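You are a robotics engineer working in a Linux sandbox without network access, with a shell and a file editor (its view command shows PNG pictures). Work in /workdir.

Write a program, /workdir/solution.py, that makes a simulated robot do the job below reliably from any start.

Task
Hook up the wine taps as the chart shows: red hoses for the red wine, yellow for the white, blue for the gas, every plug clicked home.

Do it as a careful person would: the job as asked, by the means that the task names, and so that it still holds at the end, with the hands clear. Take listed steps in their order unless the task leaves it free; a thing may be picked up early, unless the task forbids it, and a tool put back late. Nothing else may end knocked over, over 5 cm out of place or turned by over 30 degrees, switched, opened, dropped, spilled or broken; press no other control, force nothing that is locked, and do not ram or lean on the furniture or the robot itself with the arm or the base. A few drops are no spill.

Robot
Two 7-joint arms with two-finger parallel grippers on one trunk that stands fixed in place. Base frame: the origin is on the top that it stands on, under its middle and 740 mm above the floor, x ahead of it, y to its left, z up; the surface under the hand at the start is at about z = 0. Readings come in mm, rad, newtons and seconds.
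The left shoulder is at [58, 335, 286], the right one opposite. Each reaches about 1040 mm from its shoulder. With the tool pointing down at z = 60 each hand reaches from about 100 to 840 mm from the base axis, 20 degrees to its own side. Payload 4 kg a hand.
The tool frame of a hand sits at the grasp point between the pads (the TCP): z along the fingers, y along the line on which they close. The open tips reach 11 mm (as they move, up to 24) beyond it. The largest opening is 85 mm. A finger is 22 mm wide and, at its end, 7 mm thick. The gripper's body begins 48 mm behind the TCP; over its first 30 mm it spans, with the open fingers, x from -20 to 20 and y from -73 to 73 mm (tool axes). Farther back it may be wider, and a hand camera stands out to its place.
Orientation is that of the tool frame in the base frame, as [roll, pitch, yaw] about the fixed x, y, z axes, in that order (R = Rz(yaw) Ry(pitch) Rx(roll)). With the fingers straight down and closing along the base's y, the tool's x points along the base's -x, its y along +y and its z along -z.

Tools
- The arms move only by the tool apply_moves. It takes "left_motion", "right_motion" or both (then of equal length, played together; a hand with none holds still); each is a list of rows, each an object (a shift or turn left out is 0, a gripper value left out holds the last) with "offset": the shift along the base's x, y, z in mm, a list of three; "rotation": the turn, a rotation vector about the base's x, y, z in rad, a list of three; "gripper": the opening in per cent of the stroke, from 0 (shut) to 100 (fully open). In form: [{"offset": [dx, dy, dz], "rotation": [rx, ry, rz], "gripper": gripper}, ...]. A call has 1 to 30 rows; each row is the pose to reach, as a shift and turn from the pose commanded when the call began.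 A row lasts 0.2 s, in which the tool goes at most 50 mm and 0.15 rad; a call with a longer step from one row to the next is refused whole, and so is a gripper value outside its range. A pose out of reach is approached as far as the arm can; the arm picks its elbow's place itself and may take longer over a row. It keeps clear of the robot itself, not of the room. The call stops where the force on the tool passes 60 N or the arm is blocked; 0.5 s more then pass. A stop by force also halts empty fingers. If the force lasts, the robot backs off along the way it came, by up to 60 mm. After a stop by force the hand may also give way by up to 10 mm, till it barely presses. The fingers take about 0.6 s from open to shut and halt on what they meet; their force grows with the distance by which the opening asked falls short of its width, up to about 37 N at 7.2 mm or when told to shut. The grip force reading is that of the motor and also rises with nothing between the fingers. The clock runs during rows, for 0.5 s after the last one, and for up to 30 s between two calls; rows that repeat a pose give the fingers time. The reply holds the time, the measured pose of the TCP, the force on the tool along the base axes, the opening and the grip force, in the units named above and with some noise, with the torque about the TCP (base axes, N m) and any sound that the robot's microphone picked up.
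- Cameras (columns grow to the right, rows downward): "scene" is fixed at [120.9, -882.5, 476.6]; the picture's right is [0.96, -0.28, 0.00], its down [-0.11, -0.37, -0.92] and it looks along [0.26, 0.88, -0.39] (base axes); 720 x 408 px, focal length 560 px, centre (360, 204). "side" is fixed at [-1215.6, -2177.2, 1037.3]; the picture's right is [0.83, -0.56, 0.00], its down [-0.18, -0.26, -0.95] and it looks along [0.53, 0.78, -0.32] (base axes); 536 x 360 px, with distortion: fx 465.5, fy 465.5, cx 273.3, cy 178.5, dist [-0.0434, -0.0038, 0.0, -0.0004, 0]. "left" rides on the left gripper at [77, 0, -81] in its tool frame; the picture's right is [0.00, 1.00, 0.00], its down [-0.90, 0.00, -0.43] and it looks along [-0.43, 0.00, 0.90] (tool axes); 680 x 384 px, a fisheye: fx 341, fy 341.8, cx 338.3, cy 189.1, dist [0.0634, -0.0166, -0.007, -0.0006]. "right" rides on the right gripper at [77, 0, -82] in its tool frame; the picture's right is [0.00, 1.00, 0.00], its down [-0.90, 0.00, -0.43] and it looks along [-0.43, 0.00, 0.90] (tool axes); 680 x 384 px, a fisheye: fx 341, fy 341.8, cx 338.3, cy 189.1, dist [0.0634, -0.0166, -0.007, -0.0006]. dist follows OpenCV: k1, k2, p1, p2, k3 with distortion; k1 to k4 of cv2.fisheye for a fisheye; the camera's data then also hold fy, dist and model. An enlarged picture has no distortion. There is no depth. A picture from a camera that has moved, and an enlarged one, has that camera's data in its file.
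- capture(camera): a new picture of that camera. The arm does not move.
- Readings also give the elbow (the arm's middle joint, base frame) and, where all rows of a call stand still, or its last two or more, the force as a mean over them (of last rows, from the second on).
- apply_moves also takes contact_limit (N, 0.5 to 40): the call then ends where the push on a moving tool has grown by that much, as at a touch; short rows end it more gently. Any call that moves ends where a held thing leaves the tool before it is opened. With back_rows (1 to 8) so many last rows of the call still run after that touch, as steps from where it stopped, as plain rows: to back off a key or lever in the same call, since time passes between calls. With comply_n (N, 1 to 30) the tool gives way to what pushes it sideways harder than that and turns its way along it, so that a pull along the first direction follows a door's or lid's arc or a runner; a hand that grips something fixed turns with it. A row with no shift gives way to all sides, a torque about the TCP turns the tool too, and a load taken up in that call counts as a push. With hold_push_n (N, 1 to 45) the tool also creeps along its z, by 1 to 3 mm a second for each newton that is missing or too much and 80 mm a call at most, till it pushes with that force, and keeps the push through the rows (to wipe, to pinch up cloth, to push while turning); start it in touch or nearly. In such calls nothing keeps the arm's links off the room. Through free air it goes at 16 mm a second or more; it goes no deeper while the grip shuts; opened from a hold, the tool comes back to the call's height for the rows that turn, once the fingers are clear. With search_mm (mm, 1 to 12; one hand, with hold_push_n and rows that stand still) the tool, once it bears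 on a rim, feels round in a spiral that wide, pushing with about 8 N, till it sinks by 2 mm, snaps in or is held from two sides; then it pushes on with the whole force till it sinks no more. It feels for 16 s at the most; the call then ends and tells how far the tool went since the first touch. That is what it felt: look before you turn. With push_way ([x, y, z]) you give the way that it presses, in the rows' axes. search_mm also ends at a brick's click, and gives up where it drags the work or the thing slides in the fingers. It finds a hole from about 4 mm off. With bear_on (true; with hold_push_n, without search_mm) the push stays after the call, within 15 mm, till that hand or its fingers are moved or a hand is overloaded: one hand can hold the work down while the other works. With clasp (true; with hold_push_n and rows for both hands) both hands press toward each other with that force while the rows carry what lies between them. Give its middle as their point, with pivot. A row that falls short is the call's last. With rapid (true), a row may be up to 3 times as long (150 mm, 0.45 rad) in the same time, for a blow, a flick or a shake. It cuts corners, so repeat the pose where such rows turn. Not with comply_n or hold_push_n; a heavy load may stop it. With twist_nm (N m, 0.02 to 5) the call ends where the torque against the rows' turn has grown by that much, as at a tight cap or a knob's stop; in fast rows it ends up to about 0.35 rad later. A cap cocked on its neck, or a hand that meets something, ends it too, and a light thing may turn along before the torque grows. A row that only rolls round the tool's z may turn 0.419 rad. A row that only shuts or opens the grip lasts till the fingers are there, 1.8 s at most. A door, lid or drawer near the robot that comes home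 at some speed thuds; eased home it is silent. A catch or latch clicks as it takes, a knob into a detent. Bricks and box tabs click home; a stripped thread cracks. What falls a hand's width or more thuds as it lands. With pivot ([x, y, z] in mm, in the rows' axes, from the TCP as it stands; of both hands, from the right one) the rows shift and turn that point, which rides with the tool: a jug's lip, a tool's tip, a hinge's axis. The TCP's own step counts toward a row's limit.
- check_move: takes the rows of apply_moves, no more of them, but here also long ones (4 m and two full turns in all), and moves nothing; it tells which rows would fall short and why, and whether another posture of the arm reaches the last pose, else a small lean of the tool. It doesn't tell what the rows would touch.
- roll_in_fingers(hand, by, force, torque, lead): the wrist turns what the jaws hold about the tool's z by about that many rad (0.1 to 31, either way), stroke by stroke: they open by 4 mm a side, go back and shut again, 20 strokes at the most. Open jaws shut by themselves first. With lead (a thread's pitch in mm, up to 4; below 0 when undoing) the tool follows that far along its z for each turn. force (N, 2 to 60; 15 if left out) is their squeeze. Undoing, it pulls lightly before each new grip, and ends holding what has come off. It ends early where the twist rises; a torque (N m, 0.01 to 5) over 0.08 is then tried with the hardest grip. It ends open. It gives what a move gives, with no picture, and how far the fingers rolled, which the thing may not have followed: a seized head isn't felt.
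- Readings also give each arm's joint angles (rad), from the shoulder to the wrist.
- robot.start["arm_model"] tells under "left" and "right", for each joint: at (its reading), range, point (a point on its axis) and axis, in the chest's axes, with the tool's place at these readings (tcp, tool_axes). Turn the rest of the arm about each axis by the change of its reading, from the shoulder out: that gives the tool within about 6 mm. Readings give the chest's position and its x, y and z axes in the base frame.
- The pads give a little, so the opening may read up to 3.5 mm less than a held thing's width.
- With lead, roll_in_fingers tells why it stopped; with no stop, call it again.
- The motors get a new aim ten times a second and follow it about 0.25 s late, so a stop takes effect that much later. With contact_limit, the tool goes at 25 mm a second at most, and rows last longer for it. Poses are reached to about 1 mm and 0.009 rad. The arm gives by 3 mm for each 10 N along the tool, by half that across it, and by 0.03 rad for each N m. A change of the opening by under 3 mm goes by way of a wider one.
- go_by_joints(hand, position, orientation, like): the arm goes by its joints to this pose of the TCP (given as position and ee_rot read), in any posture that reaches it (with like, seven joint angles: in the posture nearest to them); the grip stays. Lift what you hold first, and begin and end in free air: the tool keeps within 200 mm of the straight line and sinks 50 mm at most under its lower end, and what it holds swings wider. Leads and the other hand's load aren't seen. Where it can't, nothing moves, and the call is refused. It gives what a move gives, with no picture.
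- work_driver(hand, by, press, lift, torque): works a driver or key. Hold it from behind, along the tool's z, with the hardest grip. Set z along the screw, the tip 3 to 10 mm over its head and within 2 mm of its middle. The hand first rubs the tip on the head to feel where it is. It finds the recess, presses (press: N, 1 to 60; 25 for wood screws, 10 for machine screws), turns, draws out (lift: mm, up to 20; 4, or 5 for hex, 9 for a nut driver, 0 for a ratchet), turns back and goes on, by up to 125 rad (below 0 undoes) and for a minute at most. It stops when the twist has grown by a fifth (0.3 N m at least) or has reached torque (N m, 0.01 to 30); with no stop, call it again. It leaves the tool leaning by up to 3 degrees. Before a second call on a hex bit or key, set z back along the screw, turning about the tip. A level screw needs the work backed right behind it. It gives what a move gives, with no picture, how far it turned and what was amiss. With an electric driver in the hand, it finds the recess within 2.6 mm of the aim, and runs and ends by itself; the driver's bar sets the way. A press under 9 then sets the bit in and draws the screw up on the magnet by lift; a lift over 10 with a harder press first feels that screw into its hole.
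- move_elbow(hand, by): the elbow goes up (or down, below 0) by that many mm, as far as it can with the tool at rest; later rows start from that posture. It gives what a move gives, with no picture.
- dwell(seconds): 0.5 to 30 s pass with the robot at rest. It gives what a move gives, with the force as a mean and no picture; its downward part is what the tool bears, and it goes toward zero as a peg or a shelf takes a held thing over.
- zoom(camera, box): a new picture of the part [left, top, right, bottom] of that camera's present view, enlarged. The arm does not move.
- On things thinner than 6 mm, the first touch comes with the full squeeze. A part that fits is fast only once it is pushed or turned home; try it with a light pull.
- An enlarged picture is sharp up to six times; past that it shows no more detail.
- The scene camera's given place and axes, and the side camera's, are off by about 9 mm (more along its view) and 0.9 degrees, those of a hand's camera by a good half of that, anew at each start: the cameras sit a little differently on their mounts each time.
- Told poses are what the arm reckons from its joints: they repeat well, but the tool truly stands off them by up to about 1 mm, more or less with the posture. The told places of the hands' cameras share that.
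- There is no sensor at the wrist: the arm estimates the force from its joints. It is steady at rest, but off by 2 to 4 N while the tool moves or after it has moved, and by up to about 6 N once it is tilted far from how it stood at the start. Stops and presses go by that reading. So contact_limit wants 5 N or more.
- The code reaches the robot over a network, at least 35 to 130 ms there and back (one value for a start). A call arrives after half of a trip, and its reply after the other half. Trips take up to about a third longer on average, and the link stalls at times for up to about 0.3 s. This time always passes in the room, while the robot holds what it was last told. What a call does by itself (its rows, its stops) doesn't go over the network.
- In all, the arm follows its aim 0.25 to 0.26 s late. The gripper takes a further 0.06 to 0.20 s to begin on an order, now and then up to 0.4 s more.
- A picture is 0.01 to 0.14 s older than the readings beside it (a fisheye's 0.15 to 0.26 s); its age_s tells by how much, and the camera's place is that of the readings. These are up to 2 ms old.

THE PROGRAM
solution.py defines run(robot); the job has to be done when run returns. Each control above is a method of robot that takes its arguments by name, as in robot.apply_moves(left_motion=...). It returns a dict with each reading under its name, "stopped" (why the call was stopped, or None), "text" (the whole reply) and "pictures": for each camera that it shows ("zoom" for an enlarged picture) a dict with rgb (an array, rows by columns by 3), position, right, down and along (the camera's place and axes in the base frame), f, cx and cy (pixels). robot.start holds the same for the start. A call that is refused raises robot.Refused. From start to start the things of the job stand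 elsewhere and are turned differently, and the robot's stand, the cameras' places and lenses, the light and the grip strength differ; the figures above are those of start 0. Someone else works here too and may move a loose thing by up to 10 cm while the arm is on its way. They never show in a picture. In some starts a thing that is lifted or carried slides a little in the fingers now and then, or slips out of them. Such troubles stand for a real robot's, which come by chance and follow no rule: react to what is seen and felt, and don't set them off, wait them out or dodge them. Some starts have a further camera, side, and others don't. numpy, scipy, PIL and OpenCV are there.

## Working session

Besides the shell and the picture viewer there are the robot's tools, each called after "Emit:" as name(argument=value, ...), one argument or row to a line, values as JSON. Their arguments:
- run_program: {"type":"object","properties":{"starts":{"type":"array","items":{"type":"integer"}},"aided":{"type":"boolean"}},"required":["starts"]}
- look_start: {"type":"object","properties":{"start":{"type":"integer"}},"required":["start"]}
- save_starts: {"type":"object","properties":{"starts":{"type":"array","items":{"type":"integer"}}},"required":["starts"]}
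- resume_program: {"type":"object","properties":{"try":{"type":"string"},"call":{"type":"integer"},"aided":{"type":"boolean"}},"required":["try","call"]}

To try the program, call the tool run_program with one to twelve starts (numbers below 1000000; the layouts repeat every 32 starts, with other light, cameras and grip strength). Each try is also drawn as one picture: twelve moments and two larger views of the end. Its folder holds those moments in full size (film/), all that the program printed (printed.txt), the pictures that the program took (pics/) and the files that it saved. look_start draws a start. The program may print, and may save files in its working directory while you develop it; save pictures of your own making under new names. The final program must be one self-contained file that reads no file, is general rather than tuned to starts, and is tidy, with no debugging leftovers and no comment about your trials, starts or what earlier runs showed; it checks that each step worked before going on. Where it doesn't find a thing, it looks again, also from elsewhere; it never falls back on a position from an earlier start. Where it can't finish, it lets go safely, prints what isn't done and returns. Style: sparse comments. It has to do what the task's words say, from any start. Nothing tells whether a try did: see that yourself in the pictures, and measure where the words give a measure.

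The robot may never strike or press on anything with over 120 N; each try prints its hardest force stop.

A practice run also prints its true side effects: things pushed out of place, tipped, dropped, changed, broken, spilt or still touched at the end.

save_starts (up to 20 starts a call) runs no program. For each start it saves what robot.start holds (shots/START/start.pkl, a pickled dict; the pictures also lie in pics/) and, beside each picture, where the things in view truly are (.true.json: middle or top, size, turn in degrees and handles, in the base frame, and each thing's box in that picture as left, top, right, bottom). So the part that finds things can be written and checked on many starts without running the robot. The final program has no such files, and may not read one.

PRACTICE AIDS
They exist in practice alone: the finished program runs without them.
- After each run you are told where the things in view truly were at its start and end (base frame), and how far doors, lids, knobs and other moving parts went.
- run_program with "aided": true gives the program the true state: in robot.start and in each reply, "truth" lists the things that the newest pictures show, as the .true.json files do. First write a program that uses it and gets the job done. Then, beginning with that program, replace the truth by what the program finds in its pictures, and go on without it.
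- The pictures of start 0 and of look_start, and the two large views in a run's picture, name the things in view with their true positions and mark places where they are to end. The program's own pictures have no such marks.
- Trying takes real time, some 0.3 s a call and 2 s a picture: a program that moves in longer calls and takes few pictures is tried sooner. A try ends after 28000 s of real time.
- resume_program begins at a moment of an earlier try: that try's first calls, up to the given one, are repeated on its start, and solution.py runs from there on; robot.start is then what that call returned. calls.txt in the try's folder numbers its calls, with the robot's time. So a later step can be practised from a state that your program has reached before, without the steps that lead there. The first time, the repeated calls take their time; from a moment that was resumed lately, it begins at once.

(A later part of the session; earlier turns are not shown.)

```bash
cd /workdir; cat src/d_view.py src/e_sockets.py src/f_plugs.py
```

```text
# ---------------------------------------------------------------- pictures

class View:
    """A picture with its camera; mount corrects the camera's told place and axes."""

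    def __init__(self, picture, mount):
        self.rgb = np.asarray(picture['rgb'])
        self.f = np.array([picture['f'], picture.get('fy', picture['f'])], float)
        self.c = np.array([picture['cx'], picture['cy']], float) - 0.5
        self.k = np.array(picture['dist'], float) if picture.get('model') == 'fisheye' else None
        self.told_p = np.array(picture['position'], float)
        self.told_R = np.column_stack([picture['right'], picture['down'], picture['along']]).astype(float)
        self.remount(mount)

    def remount(self, mount):
        self.p = self.told_p + self.told_R @ mount[:3]
        self.R = self.told_R @ cv2.Rodrigues(np.radians(mount[3:]))[0]

    def bent(self, angle):
        return angle * (1 + angle**2 * np.polyval(self.k[::-1], angle**2))

    def project(self, points):
        q = (np.asarray(points, float) - self.p) @ self.R
        if self.k is None:
            return q[..., :2] / np.maximum(q[..., 2:], 1.0) * self.f + self.c
        r = np.maximum(np.hypot(q[..., 0], q[..., 1]), 1e-9)
        angle = np.arctan2(r, q[..., 2])
        return q[..., :2] * (np.where(angle < 1.25, self.bent(angle), 9) / r)[..., None] * self.f + self.c

    def ray(self, pixels):
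        xy = (np.asarray(pixels, float) - self.c) / self.f
        if self.k is not None:
            r = np.maximum(np.hypot(xy[..., 0], xy[..., 1]), 1e-9)
            angles = np.linspace(0, 1.25, 2000)
            xy = xy * (np.tan(np.interp(r, self.bent(angles), angles)) / r)[..., None]
        return np.concatenate([xy, np.ones_like(xy[..., :1])], -1) @ self.R.T

    def hit(self, pixels, point, normal=UP):
        d = self.ray(pixels)
        return self.p + d * (((point - self.p) @ normal) / (d @ normal))[..., None]

    def pick(self, pixels, image=None):
        pixels = np.asarray(pixels, np.float32)
        return cv2.remap(self.rgb if image is None else image, pixels[..., 0], pixels[..., 1], cv2.INTER_LINEAR)

    def sample(self, points):
        return self.pick(self.project(points))


def tint(rgb, colour):
    r, g, b = np.moveaxis(np.asarray(rgb, np.float32), -1, 0)
    if colour == 'red':
        return r - np.maximum(g, b) - np.abs(g - b)
    if colour == 'yellow':
        return np.minimum(r, 1.25 * g) - b - 2 * np.maximum(g - r, 0)
    return b - r - np.maximum(g - b, 0)


def painted(rgb, colour, strict=1.0):
    share = {'red': 0.38, 'yellow': 0.52, 'blue': 0.30}[colour] * strict
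    return tint(rgb, colour) > share * np.asarray(rgb).max(-1) + 5


def falling_edge(profiles):
    """Where each column of profiles drops most, to a fraction of a row, and how steeply."""
    drop = -np.gradient(ndimage.gaussian_filter1d(np.maximum(profiles, 0), 2.5, axis=0, mode='nearest'), axis=0)
    peak = np.clip(drop.argmax(0), 5, len(drop) - 6)
    near = np.arange(-5, 6)[:, None]
    weight = np.maximum(drop[peak + near, np.arange(drop.shape[1])], 1e-6) ** 2
    return peak + (weight * near).sum(0) / weight.sum(0), drop.max(0)


# ---------------------------------------------------------------- sockets and chart

def circle(radius, count, yaw=0.0):
    a = np.arange(count) * 2 * np.pi / count
    return np.multiply.outer(radius, np.outer(np.cos(a), heading(yaw + 90)) + np.outer(np.sin(a), UP))


def spot_rings(view, xs, ys):
    """Empty sockets: coloured rings round a dark hole, sought at the sockets' height."""
    x, y = np.meshgrid(xs, ys, indexing='ij')
    grid = np.dstack([x, y, np.full_like(x, SOCKET_Z)])
    hole = view.sample(grid)
    inner = np.array([view.sample(grid + d) for d in circle(9.3, 10)])
    outer = np.array([view.sample(grid + d) for d in circle(18.0, 10)])
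    dark = hole.max(-1) < 0.65 * inner.max(-1).mean(0)
    found = []
    for colour in COLOURS:
        ring = tint(inner, colour)
        step = np.minimum(np.sort(ring - tint(outer, colour), 0)[2], np.sort(ring, 0)[2] - tint(hole, colour))
        score = step / (np.abs(ring.mean(0)) + 15) * dark * (painted(inner, colour).sum(0) >= 8)
        score = ndimage.gaussian_filter(np.maximum(score, 0), 0.7)
        peaks = (score > 0.12) & (score == ndimage.maximum_filter(score, 15))
        found += [Socket(colour, centre) for centre in grid[peaks]]
    return found


def fit_ring(view, socket, free_yaw=False):
    """Fit the ring's outer edge; returns the socket so found and the share of the edge that fits."""
    radii = np.arange(8.0, 20.0, 0.1)
    centre, yaw = socket.centre, socket.yaw
    slack = 0.35 + 1.3 * np.linalg.norm(centre - view.p) / view.f[0]
    for _ in range(3):
        row, _ = falling_edge(tint(view.sample(centre + circle(radii, 90, yaw)), socket.colour))
        pixels = view.project(centre + (radii[0] + 0.1 * row)[:, None] * circle(1.0, 90, yaw))

        def misfit(v):
            middle = np.array([v[0], v[1], SOCKET_Z])
            edge = view.hit(pixels, middle, heading(v[3] if free_yaw else socket.yaw))
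            return np.append(np.linalg.norm(edge - middle, axis=1) - v[2], 0.01 * (v[3] - socket.yaw))

        fit = least_squares(misfit, [*centre[:2], RING_R, yaw], loss='cauchy', f_scale=0.4 * slack)
        centre, yaw = np.array([*fit.x[:2], SOCKET_Z]), fit.x[3]
    share = (np.abs(fit.fun[:-1]) < slack).mean() if abs(fit.x[2] - RING_R) < 1.8 else 0.0
    return Socket(socket.colour, centre, yaw), share


def sight_rings(view):
    spots = spot_rings(view, np.arange(280.0, 540.0, 2), view.p[1] + np.arange(-300, 300, 1.5))
    fits = [fit_ring(view, spot) for spot in spots]
    return [(view, ring.colour, view.project(ring.centre)) for ring, share in fits if share > 0.8]


def adjust(sightings):
    """Solve for the camera's mount and the sockets' places from many sightings of their rings."""
    sockets, index = [], []
    for view, colour, pixel in sightings:
        centre = view.hit(pixel, SOCKET_Z * UP)
        same = [k for k, s in enumerate(sockets) if s.colour == colour and np.linalg.norm(s.centre - centre) < 45]
        if not same:
            sockets.append(Socket(colour, centre))
        index.append(same[0] if same else len(sockets) - 1)
    views = {view for view, _, _ in sightings}

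    def misfit(v):
        for view in views:
            view.remount(v[:6])
        places = np.column_stack([v[6:].reshape(-1, 2), np.full(len(sockets), SOCKET_Z)])
        errors = [view.project(places[k]) - pixel for (view, _, pixel), k in zip(sightings, index)]
        return np.concatenate([*errors, v[:3] * 0.03, v[3:6] * 0.5])

    guess = np.concatenate([np.zeros(6), *(s.centre[:2] for s in sockets)])
    fit = least_squares(misfit, guess, loss='soft_l1', f_scale=0.6)
    error = np.median(np.abs(misfit(fit.x)[:-6]))
    for socket, place in zip(sockets, fit.x[6:].reshape(-1, 2)):
        socket.centre = np.array([*place, SOCKET_Z])
    return fit.x[:6], sorted(sockets, key=lambda s: -s.centre[1]), error


def read_chart(view, colours):
    """The pairs of places that the chart's lines join, counted from the left, or None."""
    paper = ndimage.median_filter(view.rgb[::4, ::4], (9, 9, 1)).astype(np.float32)
    bright = paper.min(-1) > 0.55 * np.percentile(paper.min(-1), 95)
    on_paper = cv2.resize(bright.astype(np.uint8), view.rgb.shape[1::-1]) > 0
    pairs = []
    for colour in COLOURS:
        places, ends = [k for k, other in enumerate(colours) if other == colour], []
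        ink = ndimage.binary_opening(painted(view.rgb, colour) & on_paper)
        labels, count = ndimage.label(ndimage.distance_transform_edt(~ink) < 14)
        for label in range(1, count + 1):
            rows, columns = np.nonzero(ink & (labels == label))
            if np.ptp(columns) > 45 and np.ptp(rows) > 20 and len(rows) < 0.45 * np.ptp(columns) * np.ptp(rows):
                middle = (columns.min() + columns.max()) / 2
                ends += [(-columns[leg][rows[leg].argmax()], label) for leg in (columns < middle, columns >= middle)]
        lines = [label for _, label in sorted(ends)] if len(places) > 2 else [0, 0]
        if len(lines) != len(places):
            return None
        pairs += [(i, j) for (i, a), (j, b) in itertools.combinations(zip(places, lines), 2) if a == b]
    return pairs

# ---------------------------------------------------------------- plugs and hoses

def patch(*ranges):
    return np.array(list(itertools.product(*ranges)), float)


class Top:
    """A picture laid flat on the table, a cell to the mm."""

    def __init__(self, view, middle, half):
        self.view = view
        self.corner = np.asarray(middle[:2]) - half
        cells = np.moveaxis(np.mgrid[:2 * half[0], :2 * half[1]], 0, -1) + self.corner
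        pixels = view.project(np.dstack([cells, np.full(cells.shape[:2], BODY_R)]))
        self.unseen = ((pixels < 1) | (pixels > np.array(view.rgb.shape[1::-1]) - 2)).any(-1)
        self.unseen[[0, -1]] = self.unseen[:, [0, -1]] = True
        rgb = view.pick(pixels, cv2.GaussianBlur(view.rgb, (0, 0), 0.6))
        self.paint = {colour: painted(rgb, colour) & ~self.unseen for colour in COLOURS}
        self.any_paint = np.any(list(self.paint.values()), 0)
        self.depth = {colour: ndimage.distance_transform_edt(own) - ndimage.distance_transform_edt(~own)
                      for colour, own in self.paint.items()}
        self.hidden = {colour: self.unseen | ndimage.binary_dilation(self.any_paint & ~own, iterations=2)
                       for colour, own in self.paint.items()}

    def read(self, image, points):
        cell = np.clip(np.rint(points[..., :2] - self.corner).astype(int), 0, np.array(image.shape) - 1)
        return image[cell[..., 0], cell[..., 1]]

    def flat(self, points):
        eye, points = self.view.p, np.asarray(points)
        return eye[:2] + (points[..., :2] - eye[:2]) * (eye[2] - BODY_R) / (eye[2] - points[..., 2:])

    def raised(self, cells, z):
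        eye = self.view.p
        return eye + (np.insert(cells, 2, BODY_R, -1) - eye) * (eye[2] - z) / (eye[2] - BODY_R)

    def plugs(self, colour):
        """Thick bodies of a colour with a bare nose ahead and a bare ferrule and hose behind."""
        own = self.paint[colour]
        covered = np.where(own, 1.0, 0.6 * ndimage.binary_closing(self.any_paint, iterations=2))
        hose = np.maximum(ndimage.binary_dilation(own), 0.5 * (self.any_paint | self.unseen))
        share = ndimage.uniform_filter(own.astype(np.float32), 15)
        places = np.argwhere((share > 0.5) & (ndimage.uniform_filter(own.astype(np.float32), 45) < 0.7))
        places = places[places.sum(1) % 2 == 0] + self.corner
        parts = [(1.6, covered, patch(np.linspace(-11, 11, 7), np.linspace(-6.5, 6.5, 4))),
                 (-0.5, own, patch(np.linspace(-11, 11, 4), (-12, 12))),
                 (-0.5, own, patch((17, 21), (-6, -2, 2, 6))),
                 (-0.5, own, patch((-17, -20), (-6, -2, 2, 6))),
                 (0.5, hose, patch(np.linspace(-27, -45, 7), (0,)))]
        yaws = np.arange(-180, 180, 4.0)
        scores = np.zeros((len(places), len(yaws)))
        for k, yaw in enumerate(yaws):
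            for weight, image, spots in parts:
                scores[:, k] += weight * self.read(image, places[:, None] + spots @ turn(2, yaw)[:2, :2].T).mean(1)
        found = []
        while scores.size and scores.max() > 1.55:
            i, k = np.unravel_index(scores.argmax(), scores.shape)
            distance = np.linalg.norm(places - places[i], axis=1)
            alike = (scores > scores[i, k] - 0.08) & (distance < 6)[:, None] & (abs(wrapped(yaws - yaws[k])) < 25)
            rows, columns = np.nonzero(alike)
            yaw = wrapped(yaws[k] + wrapped(yaws[columns] - yaws[k]).mean())
            found.append((scores[i, k], Plug(colour, np.append(places[rows].mean(0), BODY_R), yaw)))
            scores[distance < 14] = 0
        return found

    def trace(self, plug, others):
        """Follow the hose back from a plug: the cost and the line of the best way to each other plug, or to none."""
        depth = self.depth[plug.colour]
        miss = np.where(depth > 0, 0.4 * np.maximum(1 - depth / 2.5, 0), np.where(self.hidden[plug.colour], 0.4, 1.5))
        bends = np.array([-20, -11, -4, 0, 4, 11, 20])
        tails = [self.flat(other.at(-TAIL)) for other in others]
        yaws = plug.yaw + 180 + np.tile([-10.0, 0, 10], 3)
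        lines = self.flat(plug.at(np.full(9, -TAIL), np.repeat([-2.0, 0, 2], 3)))[:, None]
        costs, best = np.zeros(9), {}
        for step in range(1, 115):
            parent = np.repeat(np.arange(len(costs)), len(bends))
            bend = np.tile(bends, len(costs))
            yaws = yaws[parent] + bend
            tips = lines[parent, -1] + 5 * np.column_stack([np.cos(np.radians(yaws)), np.sin(np.radians(yaws))])
            costs = costs[parent] + self.read(miss, tips) + (bend / 22) ** 2
            order = np.argsort(costs)
            key = np.rint(np.column_stack([tips / 2, yaws / 7])[order]) @ [1e6, 1e3, 1]
            keep = order[np.sort(np.unique(key, return_index=True)[1])[:500]]
            yaws, costs = yaws[keep], costs[keep]
            lines = np.concatenate([lines[parent[keep]], tips[keep, None]], 1)
            if step == round((HOSE_LENGTH[plug.colour] + plug.centre[2] / 3) / 5):
                best[None] = costs[0], lines[0]
            for other, tail in zip(others, tails):
                there = (np.linalg.norm(lines[:, -1] - tail, axis=1) < 6) & (abs(wrapped(yaws - other.yaw)) < 30)
                if there.any():
                    k = there.argmax()
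                    length = HOSE_LENGTH[plug.colour] + (plug.centre[2] + other.centre[2]) / 3
                    cost = costs[k] + max(0, abs(5 * step - length) - 22) / 5
                    if other not in best or cost < best[other][0]:
                        best[other] = cost, lines[k]
        return best

    def cover(self, plug):
        """The places where another colour lies across a hose or its plugs."""
        ends = [self.flat(end.at(np.arange(-TAIL, NOSE, 2.5))) for end in (plug, plug.mate)]
        line = np.concatenate([plug.hose, (plug.hose[1:] + plug.hose[:-1]) / 2, *ends])
        return line[np.any([self.read(self.paint[c], line) for c in COLOURS if c != plug.colour], 0)]


def relief(top, others, colour):
    """Points on all that a picture shows in a colour, each at the height at which the other pictures agree."""
    heights = np.arange(4.0, 50, 2)
    cells = np.argwhere(top.paint[colour][::2, ::2]) * 2 + top.corner
    points = np.array([top.raised(cells, z) for z in heights])
    cost = np.zeros(points.shape[:2])
    for other in others:
        flat = other.flat(points)
        unlike = np.minimum(abs(other.read(other.depth[colour], flat) - top.read(top.depth[colour], cells)), 5)
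        cost += np.where(other.read(other.hidden[colour], flat), 2.0, unlike)
    near = KDTree(cells).query(cells, 25, distance_upper_bound=9)[1]
    pooled = np.pad(cost, ((0, 0), (0, 1)))[:, near].sum(2) / (near < len(cells)).sum(1)
    return points[(pooled + 0.012 * heights[:, None]).argmin(0), np.arange(len(cells))]


def pair_up(tops, ends, count):
    """Tell which of the plugs of one colour share a hose; a hidden plug is added where its hose must end."""
    ways = {}
    for plug in ends:
        for top in tops:
            if abs(plug.centre[1] - top.view.p[1]) < 280:
                for other, way in top.trace(plug, [end for end in ends if end is not plug]).items():
                    if way[0] < ways.get((plug, other), (HOPELESS,))[0]:
                        ways[plug, other], ways[other, plug] = (*way, top), (way[0], way[1][::-1], top)

    def join(a, b, line, top):
        a.mate, b.mate, a.hose, b.hose = b, a, line, line[::-1]
        a.covered = b.covered = top.cover(a)

    def cost(*pair):
        return ways.get(pair, (HOPELESS,))[0]

    def unlikeliness(pairs):
        """Loose hoses tend to lie in a narrow U."""
        gaps = [np.linalg.norm(a.centre - b.centre) for a, b in pairs if not (a.socket or b.socket)]
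        return sum(cost(*pair) for pair in pairs) + sum(np.clip(gap - 120, 0, 60) / 15 for gap in gaps)

    pairings = sorted(itertools.combinations(itertools.combinations(ends, 2), len(ends) // 2), key=unlikeliness)
    best, *others = (pairs for pairs in pairings if len({*itertools.chain(*pairs)}) == 2 * len(pairs))
    for a, b in best:
        a.doubtful = b.doubtful = bool(others) and unlikeliness(others[0]) < unlikeliness(best) + 8
        if (a, b) in ways:
            join(a, b, *ways[a, b][1:])
    for plug in sorted(ends, key=lambda end: cost(end, None)):
        if plug in ends and not plug.mate and cost(plug, None) < HOPELESS / 2:
            _, line, top = ways[plug, None]
            dx, dy = line[-1] - line[-7]
            yaw = np.degrees(np.arctan2(dy, dx))
            hidden = Plug(plug.colour, np.append(line[-1], BODY_R) + TAIL * heading(yaw), yaw)
            near = [end for end in ends if np.linalg.norm(hidden.centre - end.centre) < 25]
            if near and near[0] is not plug and not (near[0].mate or near[0].socket):
                hidden.centre = near[0].centre
                ends.remove(near.pop(0))
            if len(ends) < count and not near:
                dbg('HIDDEN', hidden.centre, round(yaw), ways[plug, None][0])
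                ends.append(hidden)
                join(plug, hidden, line, top)
    single = [end for end in ends if not end.mate]
    if len(single) == 2 and len(ends) == count:
        single[0].mate, single[1].mate = single[::-1]
    dbg(ends and ends[0].colour, ' '.join(f'{p.centre.round()}{p.yaw:.0f}' for p in ends), ' '.join(f"{ends.index(a)}-{ends.index(b)}:{v[0]:.0f},{5*len(v[1])}{'*' if a.mate is b else ''}" for (a,b),v in ways.items() if a and b and ends.index(a)<ends.index(b))) if ends else 0


def is_left_end(plug):
    """Whether the plug lies left of its mate once both point ahead and the hose is a plain U."""
    if plug.hose is None:
        return plug.centre[1] > plug.mate.centre[1]
    dx, dy = np.diff(plug.hose, axis=0).T
    course = np.degrees(np.unwrap(np.arctan2(dy, dx)))
    return course[-1] - course[0] + plug.yaw - plug.mate.yaw > 0


def rims(plug):
    a = np.arange(48) * np.pi / 24
    side = heading(plug.yaw + 90)
    rim = np.outer(np.cos(a), side) + np.outer(np.sin(a), np.cross(plug.axis, side))
    return np.concatenate([plug.at(end * (BODY_HALF - short)) + (BODY_R - CHAMFER + short) * rim
                           for end in (-1, 1) for short in (0, CHAMFER)])


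def outline_edges(view, plug, reach):
    """Where the plug's colour ends, sought across the outline that its body should have."""
    hull = cv2.convexHull(view.project(rims(plug)).astype(np.float32))[:, 0]
    hull = np.vstack([hull, hull[:1]])
    arc = np.append(0, np.cumsum(np.linalg.norm(np.diff(hull, axis=0), axis=1)))
    points = np.column_stack([np.interp(np.linspace(0, arc[-1], 90, False), arc, c) for c in hull.T])
    normals = (np.roll(points, -1, 0) - np.roll(points, 1, 0))[:, ::-1] * [1, -1]
    normals /= np.linalg.norm(normals, axis=1)[:, None]
    normals *= np.sign(((points - points.mean(0)) * normals).sum())
    scale = view.f[0] / np.linalg.norm(plug.centre - view.p)
    steps = np.arange(-reach, reach, 0.1) * scale
    rgb = view.pick(points + steps[:, None, None] * normals)
    row, steep = falling_edge(tint(rgb, plug.colour) / (rgb.max(-1) + 25.0))
    edges = points + np.interp(row, np.arange(len(steps)), steps)[:, None] * normals
    ferrule = view.project(plug.at(np.linspace(-TAIL, -BODY_HALF, 6)))
    bare = np.linalg.norm(points[:, None] - ferrule, axis=2).min(1) > 6 * scale
    return edges[bare & (steep > 0.3 * np.percentile(steep, 75))], scale


def fit_outline(views, plug, free, stages):
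    """Fit the first so many of x, y, yaw, z and pitch; returns the plug and the share of its outline that fits."""
    ways = np.column_stack([f(np.arange(120) * np.pi / 60) for f in (np.cos, np.sin)])

    def placed(v):
        dx, dy, yaw, dz, pitch = np.append(v, np.zeros(5 - free))
        return replace(plug, centre=plug.centre + [dx, dy, dz], yaw=plug.yaw + yaw, pitch=plug.pitch + pitch)

    def misfit(v):
        gaps = [(edges @ ways.T - (view.project(rims(placed(v))) @ ways.T).max(0)).max(1) / scale
                for view, (edges, scale) in zip(views, sights)]
        return np.concatenate([*gaps, 0.03 * v])

    v = np.zeros(free)
    for reach, slack in stages:
        sights = [outline_edges(view, placed(v), reach) for view in views]
        fit = least_squares(misfit, v + 0.01, loss='cauchy', f_scale=slack, max_nfev=25)
        v = fit.x
    return placed(v), (np.abs(fit.fun[:-free]) < 0.5).sum() / (80 * len(views))


def fit_level(views, plug):
    return fit_outline(views, plug, 3, ((7.0, 1.5), (3.5, 0.5), (2.0, 0.25)))


def fit_plug(views, plug):
    """The plug's pose from two close pictures; it may lie on the table, tip forward or rest on something."""
    best = None, 0.0
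    for z in sorted((BODY_R, 17.0, 26.0, 35.0, 44.0), key=lambda z: abs(z - plug.centre[2])):
        guess = replace(plug, centre=views[0].hit(views[0].project(plug.centre), z * UP))
        found, share = fit_outline(views, fit_level(views, guess)[0], 5, ((3.5, 0.5), (2.0, 0.25)))
        if found.centre[2] < BODY_R + 2 and found.pitch < 4:
            dip = max(0.0, -found.pitch)
            centre = np.append(found.centre[:2], BODY_R + BODY_HALF * np.radians(dip))
            found, share = fit_level(views, replace(found, centre=centre, pitch=-dip))
        if share > best[1] and found.centre[2] > BODY_R - 3:
            best = found, share
        if best[1] > 0.65:
            break
    return best


def hose_offset(view, colour, spot, across):
    """How far to the side of a spot the nearest hose lies."""
    steps = np.arange(-14, 14, 0.25)
    points = np.append(spot[:2], 4.0) + np.multiply.outer(steps, across)
    labels, count = ndimage.label(painted(view.sample(points[None]), colour)[0])
    middles = [steps[labels == k].mean() for k in range(1, count + 1) if 14 < (labels == k).sum() < 40]
    if not middles:
        raise Setback('the hose is not where it was')
    return min(middles, key=abs) * across


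def sticks_out(view, socket):
    """How far a plug stands out of its socket, by its bare ferrule, or None if no plug shows there."""
    ring, share = fit_ring(view, socket)
    ring = ring if share > 0.35 else socket
    along, across = np.meshgrid(np.arange(-4.0, -42, -0.25), np.arange(-14.0, 15), indexing='ij')
    measures = []
    for lean in (-14, -7, 0, 7, 14):
        plug = Plug(socket.colour, ring.centre - SEATED * heading(ring.yaw + lean), ring.yaw + lean)
        own = painted(view.sample(plug.at(along, across) + 4.5 * UP), socket.colour, 0.8)
        middle = own[:, 13:16].mean(1) > 0.5
        rear = np.argmin(middle)
        if rear >= 12 and middle[rear + 8:rear + 28].mean() <= 0.3 and own[rear + 52:rear + 68].any(1).sum() >= 8:
            measures.append(-along[rear, 0] - BODY_HALF)
    return min(measures, default=None)
```

```bash
cd /workdir; cat src/g_plan.py
```

```text
# ---------------------------------------------------------------- planning

def frame(plug, roll=0.0):
    return turn(2, plug.yaw) @ turn(1, -plug.pitch) @ turn(0, roll)


def tip_depth(tilt):
    return FINGER_HALF * abs(np.sin(np.radians(tilt))) + FINGER_REACH * np.cos(np.radians(tilt))


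def grasp_pose(plug, tilt):
    """Pads on the plug's body, short of its front end and just clear of the table."""
    ahead = FINGER_HALF * np.cos(np.radians(tilt)) + FINGER_REACH * np.sin(np.radians(tilt))
    offset = [BODY_HALF - 3 - ahead, 0, tip_depth(tilt) + 1.5 - BODY_R]
    return plug.centre + frame(plug) @ offset, frame(plug) @ turn(1, 180 - tilt)


def pinch_pose(point, yaw, tilt):
    back = FINGER_REACH * np.sin(np.radians(tilt)) * heading(yaw)
    return np.append(point[:2], tip_depth(tilt) + 0.7) - back, tool(yaw, tilt)


def park_pose(hand):
    p, R = pose(380, 330 * SIDE[hand], 650, 0, 45)
    return p, R @ turn(2, -50 * SIDE[hand])


class Hold:
    """How a plug sits in the hand."""

    def __init__(self, where, plug):
        self.offset = where[1].T @ (plug.centre - where[0])
        self.axes = where[1].T @ frame(plug)

    def pose(self, plug, roll=0.0):
        R = frame(plug, roll) @ self.axes.T
        return plug.centre - R @ self.offset, R


@dataclass
class Way:
    hand: str
    tilt: float
    roll: float
    swivel: float
    path: list
    cost: float


class Bench:
    """The sockets, what stands behind them and what lies before them."""

    def __init__(self, sockets):
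        self.sockets = sockets
        self.face = np.median([s.centre[0] for s in sockets])
        self.wall = max(s.centre[1] for s in sockets if not s.on_box) + ROOM_LEFT
        self.loose = []
        self.clutter = {}

    def survey(self, tops):
        """Find the loose plugs, which of them share a hose, and all that lies or hangs in the way."""
        eyes = np.array([top.view.p[1] for top in tops])
        self.loose = []
        for colour in COLOURS:
            clouds = [relief(top, [other for other in tops if other is not top], colour) for top in tops]
            points = np.concatenate([c[abs(c[:, 1:2] - eyes).argmin(1) == k] for k, c in enumerate(clouds)])
            self.clutter[colour] = points[points[:, 0] < self.face - 15]
            seen = [sight for top, cloud in zip(tops, clouds) for sight in self.sight_plugs(top, cloud, colour)]
            sockets = [s for s in self.sockets if s.colour == colour and not (s.filled and s.partner.filled)]
            ends = [s.plug() for s in sockets if s.filled]
            for _, plug in sorted(seen, key=lambda sight: -sight[0]):
                if len(ends) < len(sockets) and all(np.linalg.norm(plug.centre - end.centre) > 15 for end in ends):
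                    ends.append(plug)
            pair_up(tops, ends, len(sockets))
            self.loose += [end for end in ends if not end.socket]

    def sight_plugs(self, top, cloud, colour):
        seated = [top.flat(s.plug().centre) for s in self.sockets if s.filled and s.colour == colour]
        for score, plug in top.plugs(colour):
            cell = plug.centre[:2]
            z = np.median(cloud[np.argsort(distances(top.flat(cloud), cell[None]))[:30], 2])
            if z > 22:
                plug.centre = top.raised(cell, z - 2)
            if not (plug.centre[0] > self.face - (22 if z > 22 else 5)
                    or self.solid(np.linspace(plug.centre, top.view.p, 80), -4).any()
                    or any(np.linalg.norm(place - cell) < 13 for place in seated)):
                yield score - abs(cell[1] - top.view.p[1]) / 1000, plug

    def solid(self, points, margin=0.0):
        inside = (points[:, 0] > self.face + 45 - margin) & (points[:, 2] < 430)
        for socket in self.sockets:
            half, height = (52, 222) if socket.on_box else (34, 92)
            along, across, _ = ((points - socket.centre) @ turn(2, socket.yaw)).T
            inside |= (along > -margin) & (abs(across) < half + 2 * margin) & (points[:, 2] < height + 2 * margin)
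        return inside

    def is_clear(self, poses):
        points = np.concatenate([p + hand_outline(BODY_OPENING) @ R.T for p, R in poses])
        low = points[points[:, 2] < SOCKET_Z + BODY_R + 3]
        for socket in self.sockets:
            if socket.filled and (abs(low[:, :2] - socket.centre[:2]) < [55, 14]).all(1).any():
                return False
        columns = np.hypot(points[:, 0] - SHOULDER[0], abs(points[:, 1]) - SHOULDER[1]) < 82
        columns &= points[:, 2] < SHOULDER[2] + 90
        return not (self.solid(points, 2.0) | columns | (points[:, 1] > self.wall)).any()

    def perch(self, hand, where):
        x, y, _ = where[0]
        y = SIDE[hand] * max(SIDE[hand] * y, -170)
        return np.array([np.clip(x, 220, self.face - 110), y, 300.0]), where[1]

    def approach(self, hand, grasp):
        perch, low = self.perch(hand, grasp), shifted(grasp, 55 * UP)
        toward = perch[0] - low[0]
        return [perch, shifted(low, 90 * toward / np.linalg.norm(toward)), low, grasp]

    def lift(self, grasp, aside):
        out = shifted(grasp, aside)
        back = min(0.0, self.face - 75 - out[0][0])
        return [shifted(grasp, 9 * UP), shifted(out, 10 * UP), shifted(out, [back / 5, 0, 25]),
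                shifted(out, [back, 0, 62])]

    def lookout(self, hold, socket, roll):
        """Where the carry ends; at a box, where neither plug nor hose hides the socket."""
        aside = 25 * np.sign(socket.centre[1] - socket.partner.centre[1])
        return shifted(hold.pose(socket.plug(30), roll), [0, aside, 75] if socket.on_box else 25 * UP)

    def easiest(self, path_for, options, active, count=1):
        """The least strained ways among options of (cost, tilt, roll); path_for gives their poses."""
        options = [(cost + abs(swivel) / 60 + 0.25 * (hand != active), hand, tilt, roll, swivel)
                   for cost, tilt, roll in options for hand in SIDE for swivel in (0, 20, -20)]
        ways, paths = [], {}
        for cost, hand, tilt, roll, swivel in sorted(options):
            if len(ways) == count and cost > ways[-1].cost:
                break
            if (hand, tilt, roll) not in paths:
                path = path_for(hand, tilt, roll)
                reached = all(within_reach(hand, where) for where in path)
                paths[hand, tilt, roll] = path if reached and self.is_clear(route(path[1:], 40, 20)) else None
            if paths[hand, tilt, roll]:
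                cost += strain(hand, paths[hand, tilt, roll], swivel, self.wall)
                if cost < np.inf:
                    ways.append(Way(hand, tilt, roll, swivel, paths[hand, tilt, roll], cost))
                    ways = sorted(ways, key=lambda way: way.cost)[:count]
        return ways

    def ways_to_connect(self, plug, socket, aside, active, count=1):
        def path_for(hand, tilt, roll):
            grasp = grasp_pose(plug, tilt)
            hold = Hold(grasp, plug)
            return [*self.approach(hand, grasp), *self.lift(grasp, aside), self.lookout(hold, socket, roll),
                    hold.pose(socket.plug(30), roll), hold.pose(socket.plug(), roll)]

        best_tilt = 27 if socket.on_box else 17
        options = [(abs(tilt - best_tilt) / 40 + abs(roll) / 40, tilt, roll)
                   for tilt in range(0, 36, 5) for roll in (0, 15, -15, 30, -30, 45, -45)]
        return self.easiest(path_for, options, active, count)

    def obstacles(self, plug, whole_hose=False):
        """The points of all that lies round a plug, less itself and the start or the whole of its hose."""
        own = self.clutter[plug.colour]
        hose = hose_line(plug) if whole_hose else plug.at(-TAIL - np.arange(0.0, 20, 5))
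        itself = (distances(own, plug.at(np.arange(-9.0, 10, 3))) < 13) | (distances(own, hose[:40]) < 8)
        metal = patch([-23, -21, -19, -17, -15, 15, 17, 19, 21, 23, 25], (-2, 0, 2)).T
        points = np.concatenate([own[~itself | (own[:, 2] > plug.centre[2] + 15)],
                                 *(self.clutter[colour] for colour in COLOURS if colour != plug.colour),
                                 *(other.at(*metal) for other in self.loose if other is not plug)])
        return points[distances(points, plug.centre[None]) < 260]

    def side_step(self, plug, points):
        """From how far aside the fingers must come to push away hoses that hang over a plug; None if they can't."""
        if crowding(points, plug.centre, plug.yaw, BODY_OPENING) <= FREE:
            return np.zeros(3)
        low = points[points[:, 2] < plug.centre[2] + 17]
        if crowding(low, plug.centre, plug.yaw, BODY_OPENING) > FREE or plug.centre[0] > self.face - 52:
            return None
        for step in sorted(patch((-24, -12, 0), np.arange(-56, 57, 4)), key=np.linalg.norm):
            aside = turn(2, plug.yaw) @ np.append(step, 0)
            if crowding(points, plug.centre + aside + 18 * UP, plug.yaw, BODY_OPENING + 10) <= FREE / 2:
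                return aside
        return None

    def choices(self):
        """The plugs that may go in now, each with its socket."""
        for colour in COLOURS:
            plugs = [p for p in self.loose if p.colour == colour]
            empty = [s for s in self.sockets if s.colour == colour and not s.filled]
            if any(s.partner.filled for s in empty):
                yield from ((p, p.mate.socket.partner) for p in plugs if p.mate and p.mate.socket)
                continue
            lefts = [s for s in empty if s.centre[1] > s.partner.centre[1]]
            for plug in plugs if lefts else []:
                middle = (plug.centre[1] + (plug.mate or plug).centre[1]) / 2
                left = lefts[0 if middle >= np.mean([p.centre[1] for p in plugs]) else -1]
                nearer = abs(plug.centre[1] - left.centre[1]) < abs(plug.centre[1] - left.partner.centre[1])
                yield plug, left if (is_left_end(plug) if plug.mate else nearer) else left.partner

    def hindrances(self, choices):
        """For each choice, the trouble that it and the best order of the other hoses will bring."""
        harm = functools.cache(self.harm)

        def outlook(plug, socket, others, filled):
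            later = [(p, s) for p, s in others if s not in (socket, socket.partner)]
            cost = 60 * landing_risk(plug, socket, filled) + sum(harm(plug, socket, *other) for other in later)
            filled = filled + [socket, socket.partner]
            return cost + min((outlook(*other, later, filled) for other in later), default=0)

        fresh = [(plug, socket) for plug, socket in choices if not socket.partner.filled]
        costs = {plug: outlook(plug, socket, fresh, [s for s in self.sockets if s.filled]) for plug, socket in fresh}
        return [costs[plug] - min(costs.values()) if plug in costs else -300 for plug, _ in choices]

    def harm(self, plug, socket, other, its_socket):
        """A hose that goes in may cover another's plug, pen it in, or tangle with it if that lies on top."""
        ys = np.interp(np.cos(np.linspace(0, np.pi, 80)), (-1, 1), (socket.centre[1], socket.partner.centre[1]))
        gap = distances(other.centre[None], np.column_stack([self.arch(socket, ys), ys]))[0]
        cost = 45 * np.exp(-(gap / 34) ** 2) + 40 * self.penned(other.centre, its_socket, socket)
        if plug.covered is not None and other.colour != plug.colour and touches(other, plug.covered, 8):
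            cost += 120 + abs(plug.centre + plug.mate.centre - socket.centre - socket.partner.centre)[1] / 3
        return cost

    def arch(self, socket, y):
        """How far toward the robot the hose between a socket and its partner hangs."""
        share = (y - socket.centre[1]) / (socket.partner.centre[1] - socket.centre[1])
        return self.face - 15 - 152 * np.maximum(4 * share * (1 - share), 0) ** 0.35

    def penned(self, place, socket, fence):
        """Whether a place lies inside the hose from the socket fence, and the socket to go to outside."""
        inside, goal = (self.arch(fence, where[1]) < min(where[0], self.face - 16) for where in (place, socket.centre))
        return inside and not goal

    def shifts(self, plug, socket, active, least):
        """Ways to take the plug by its body or its hose and lay it at least so far off, where it is easy to pick up."""
        others, line = self.obstacles(plug, whole_hose=True), hose_line(plug)
        own = self.clutter[plug.colour]
        spots = [(crowding(self.obstacles(plug), plug.centre, plug.yaw, BODY_OPENING), 0, plug.centre, plug.yaw)]
        for k in range(1, min(len(line) - 1, 42)):
            dx, dy = line[k - 1] - line[k + 1]
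            spot, yaw = np.append(line[k], BODY_R), np.degrees(np.arctan2(dy, dx))
            if (own[distances(own, spot[None]) < 7, 2] < 14).sum() > 5:
                crowded = sum(crowding(others, spot, yaw, HOSE_OPENING + more) for more in (0, 8))
                spots.append((crowded, TAIL + 5 * k, spot, yaw))
        spots = sorted((spot for spot in spots if spot[0] <= (160 if spot[1] else 60)),
                       key=lambda spot: spot[0] + spot[1] / 4)
        options = [(abs(tilt) / 40, tilt, 0) for tilt in range(-20, 31, 10)]
        offered = []
        for final, (_, arc, spot, yaw) in itertools.product((True, False), spots):
            def path_for(hand, tilt, roll, goal=plug):
                grasp = pinch_pose(spot, yaw, tilt) if arc else grasp_pose(plug, tilt)
                laid = Hold(grasp, plug).pose(goal)
                if arc:
                    laid[0][2] = grasp[0][2]
                return [*self.approach(hand, grasp), shifted(grasp, 9 * UP), shifted(laid, 9 * UP),
                        shifted(laid, 2 * UP)]

            if all(abs(arc - other) > 15 for other in offered) and self.easiest(path_for, options, active):
                goals = (goal for goal in self.resting_places(plug, socket, others, arc, spot, yaw, least)
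                         if not final or self.ways_to_connect(goal, socket, np.zeros(3), active))
                plans = (self.easiest(functools.partial(path_for, goal=goal), options, active, 3) for goal in goals)
                ways = next(filter(None, itertools.islice(plans, 4)), None)
                if ways:
                    offered.append(arc)
                    yield spot if arc else None, ways

    def resting_places(self, plug, socket, others, arc, spot, yaw, least):
        """The best places that the plug can be drawn to when held at a spot arc mm along its hose."""
        raised, low = others[others[:, 2] > 11], others[others[:, 2] < 18]
        fences = [s for s in self.sockets if s.filled and s.partner.filled]
        places = []
        for step, swing, effort in draws(plug, arc, spot):
            x, y, _ = spot + step + turn(2, swing) @ (plug.centre - spot)
            goal = Plug(plug.colour, np.array([x, y, BODY_R]), plug.yaw + swing)
            if (190 < x < self.face - 50 and self.sockets[-1].centre[1] - 30 < y < self.sockets[0].centre[1] + 30
                    and np.linalg.norm(goal.centre - plug.centre) > least):
                cost = (sum(crowding(others, goal.at(ahead), goal.yaw, BODY_OPENING + 14) for ahead in (0, 15)) / 6
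                        + effort + np.linalg.norm(goal.centre - socket.centre) / 8 + max(0, abs(goal.yaw) - 60) / 2
                        + 40 * sum(self.penned(goal.centre, socket, fence) for fence in fences)
                        + (rebound(plug, goal) if plug.mate else 0))
                places.append([cost, step, swing, goal])
        places = sorted(places, key=lambda place: place[0])[:80]
        for place in places:
            _, step, swing, goal = place
            way = [(spot + t * step, t * swing) for t in np.linspace(0.1, 1, 10)]
            place[0] += max(crowding(raised, at, yaw + turned, 10) for at, turned in way) / 3
            place[0] += np.mean([crowding(low, at + turn(2, turned) @ (plug.centre - spot), plug.yaw + turned, 6)
                                 for at, turned in way]) / 4
        return [place[3] for place in sorted(places, key=lambda place: place[0])[:25]]


def draws(plug, arc, spot):
    """Steps and turns that a plug follows when held at a spot: pulls, and swings about its hose's bend."""
    swing = -np.clip(plug.yaw, *np.array([-1, 1]) * max(0.0, 120 - 2 * arc))
    slack = HOSE_LENGTH[plug.colour] - max(0, arc - TAIL) - 60
    for step in patch(np.arange(-132, 133, 12), np.arange(-132, 133, 12), [0]):
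        moved = spot + step + turn(2, swing) @ (plug.centre - spot) - plug.centre
        pushed = arc and moved @ plug.axis > min(0, 35 - arc) / 2
        taut = plug.mate and plug.mate.socket and np.linalg.norm(spot + step - plug.mate.at(-TAIL)) > slack
        if not (pushed or taut):
            yield step, swing, np.linalg.norm(step) / 2
    if plug.hose is not None:
        bend = np.append(plug.hose[min(max(38, int(arc / 5) + 8), len(plug.hose) - 1)], BODY_R)
        for swing, pull in itertools.product(range(-96, 97, 8), (0, 15, 30, 45)):
            step = bend + turn(2, swing) @ (spot - bend - pull * plug.axis) - spot
            yield step, swing, np.linalg.norm(step) / 2 + pull / 4 + abs(swing) / 6


def rebound(plug, goal):
    """How far a plug will spring back from a goal that bends its hose into a narrow U."""
    outward = 1 if is_left_end(plug) else -1
    before, after = (outward * (end.centre[1] - plug.mate.centre[1]) for end in (plug, goal))
    return max(0, min(before, 180 if plug.mate.socket else 80) - after)


def landing_risk(plug, socket, filled):
    """With one end in, a hose springs open; its other end may then come to lie under a hose that is in."""
    start, span = socket.centre[1], socket.partner.centre[1] - socket.centre[1]
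    y = start + 72 * np.sign(span) + 0.58 * (plug.mate.centre[1] - start if plug.mate else span)
    return sum(np.exp(-((y - 0.9 * s.centre[1] - 0.1 * s.partner.centre[1]) / 48) ** 2) for s in filled)


def distances(points, line):
    return np.linalg.norm(points[:, None, :2] - line[:, :2], axis=2).min(1)


def hose_line(plug):
    return plug.at(-TAIL - np.arange(0.0, 25, 5))[:, :2] if plug.hose is None else plug.hose


def touches(plug, points, within):
    """Whether the plug, its hose or its mate comes so near to any of the points."""
    bodies = [end.at(np.arange(-TAIL, NOSE, 5))[:, :2] for end in (plug, plug.mate or plug)]
    return (distances(points, np.concatenate([hose_line(plug), *bodies])) < within).any()


def crowding(points, centre, yaw, opening):
    """How much of other things there is where the fingers come down, which widen toward the hand."""
    along, across = ((points[:, :2] - centre[:2]) @ turn(2, yaw)[:2, :2]).T
    z = points[:, 2] - centre[2] + BODY_R
    half = opening / 2 + np.interp(z, [4, 12, 20, 36, 44], [7, 9, 14, 16, 28])
    under = (-13 - 0.35 * z < along) & (along < 12) & (abs(across) < half)
    on_nose = (12 <= along) & (along < NOSE) & (abs(across) < 5) & (opening >= BODY_OPENING)
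    return 4 * ((under | on_nose) & (z > -4)).sum()
```

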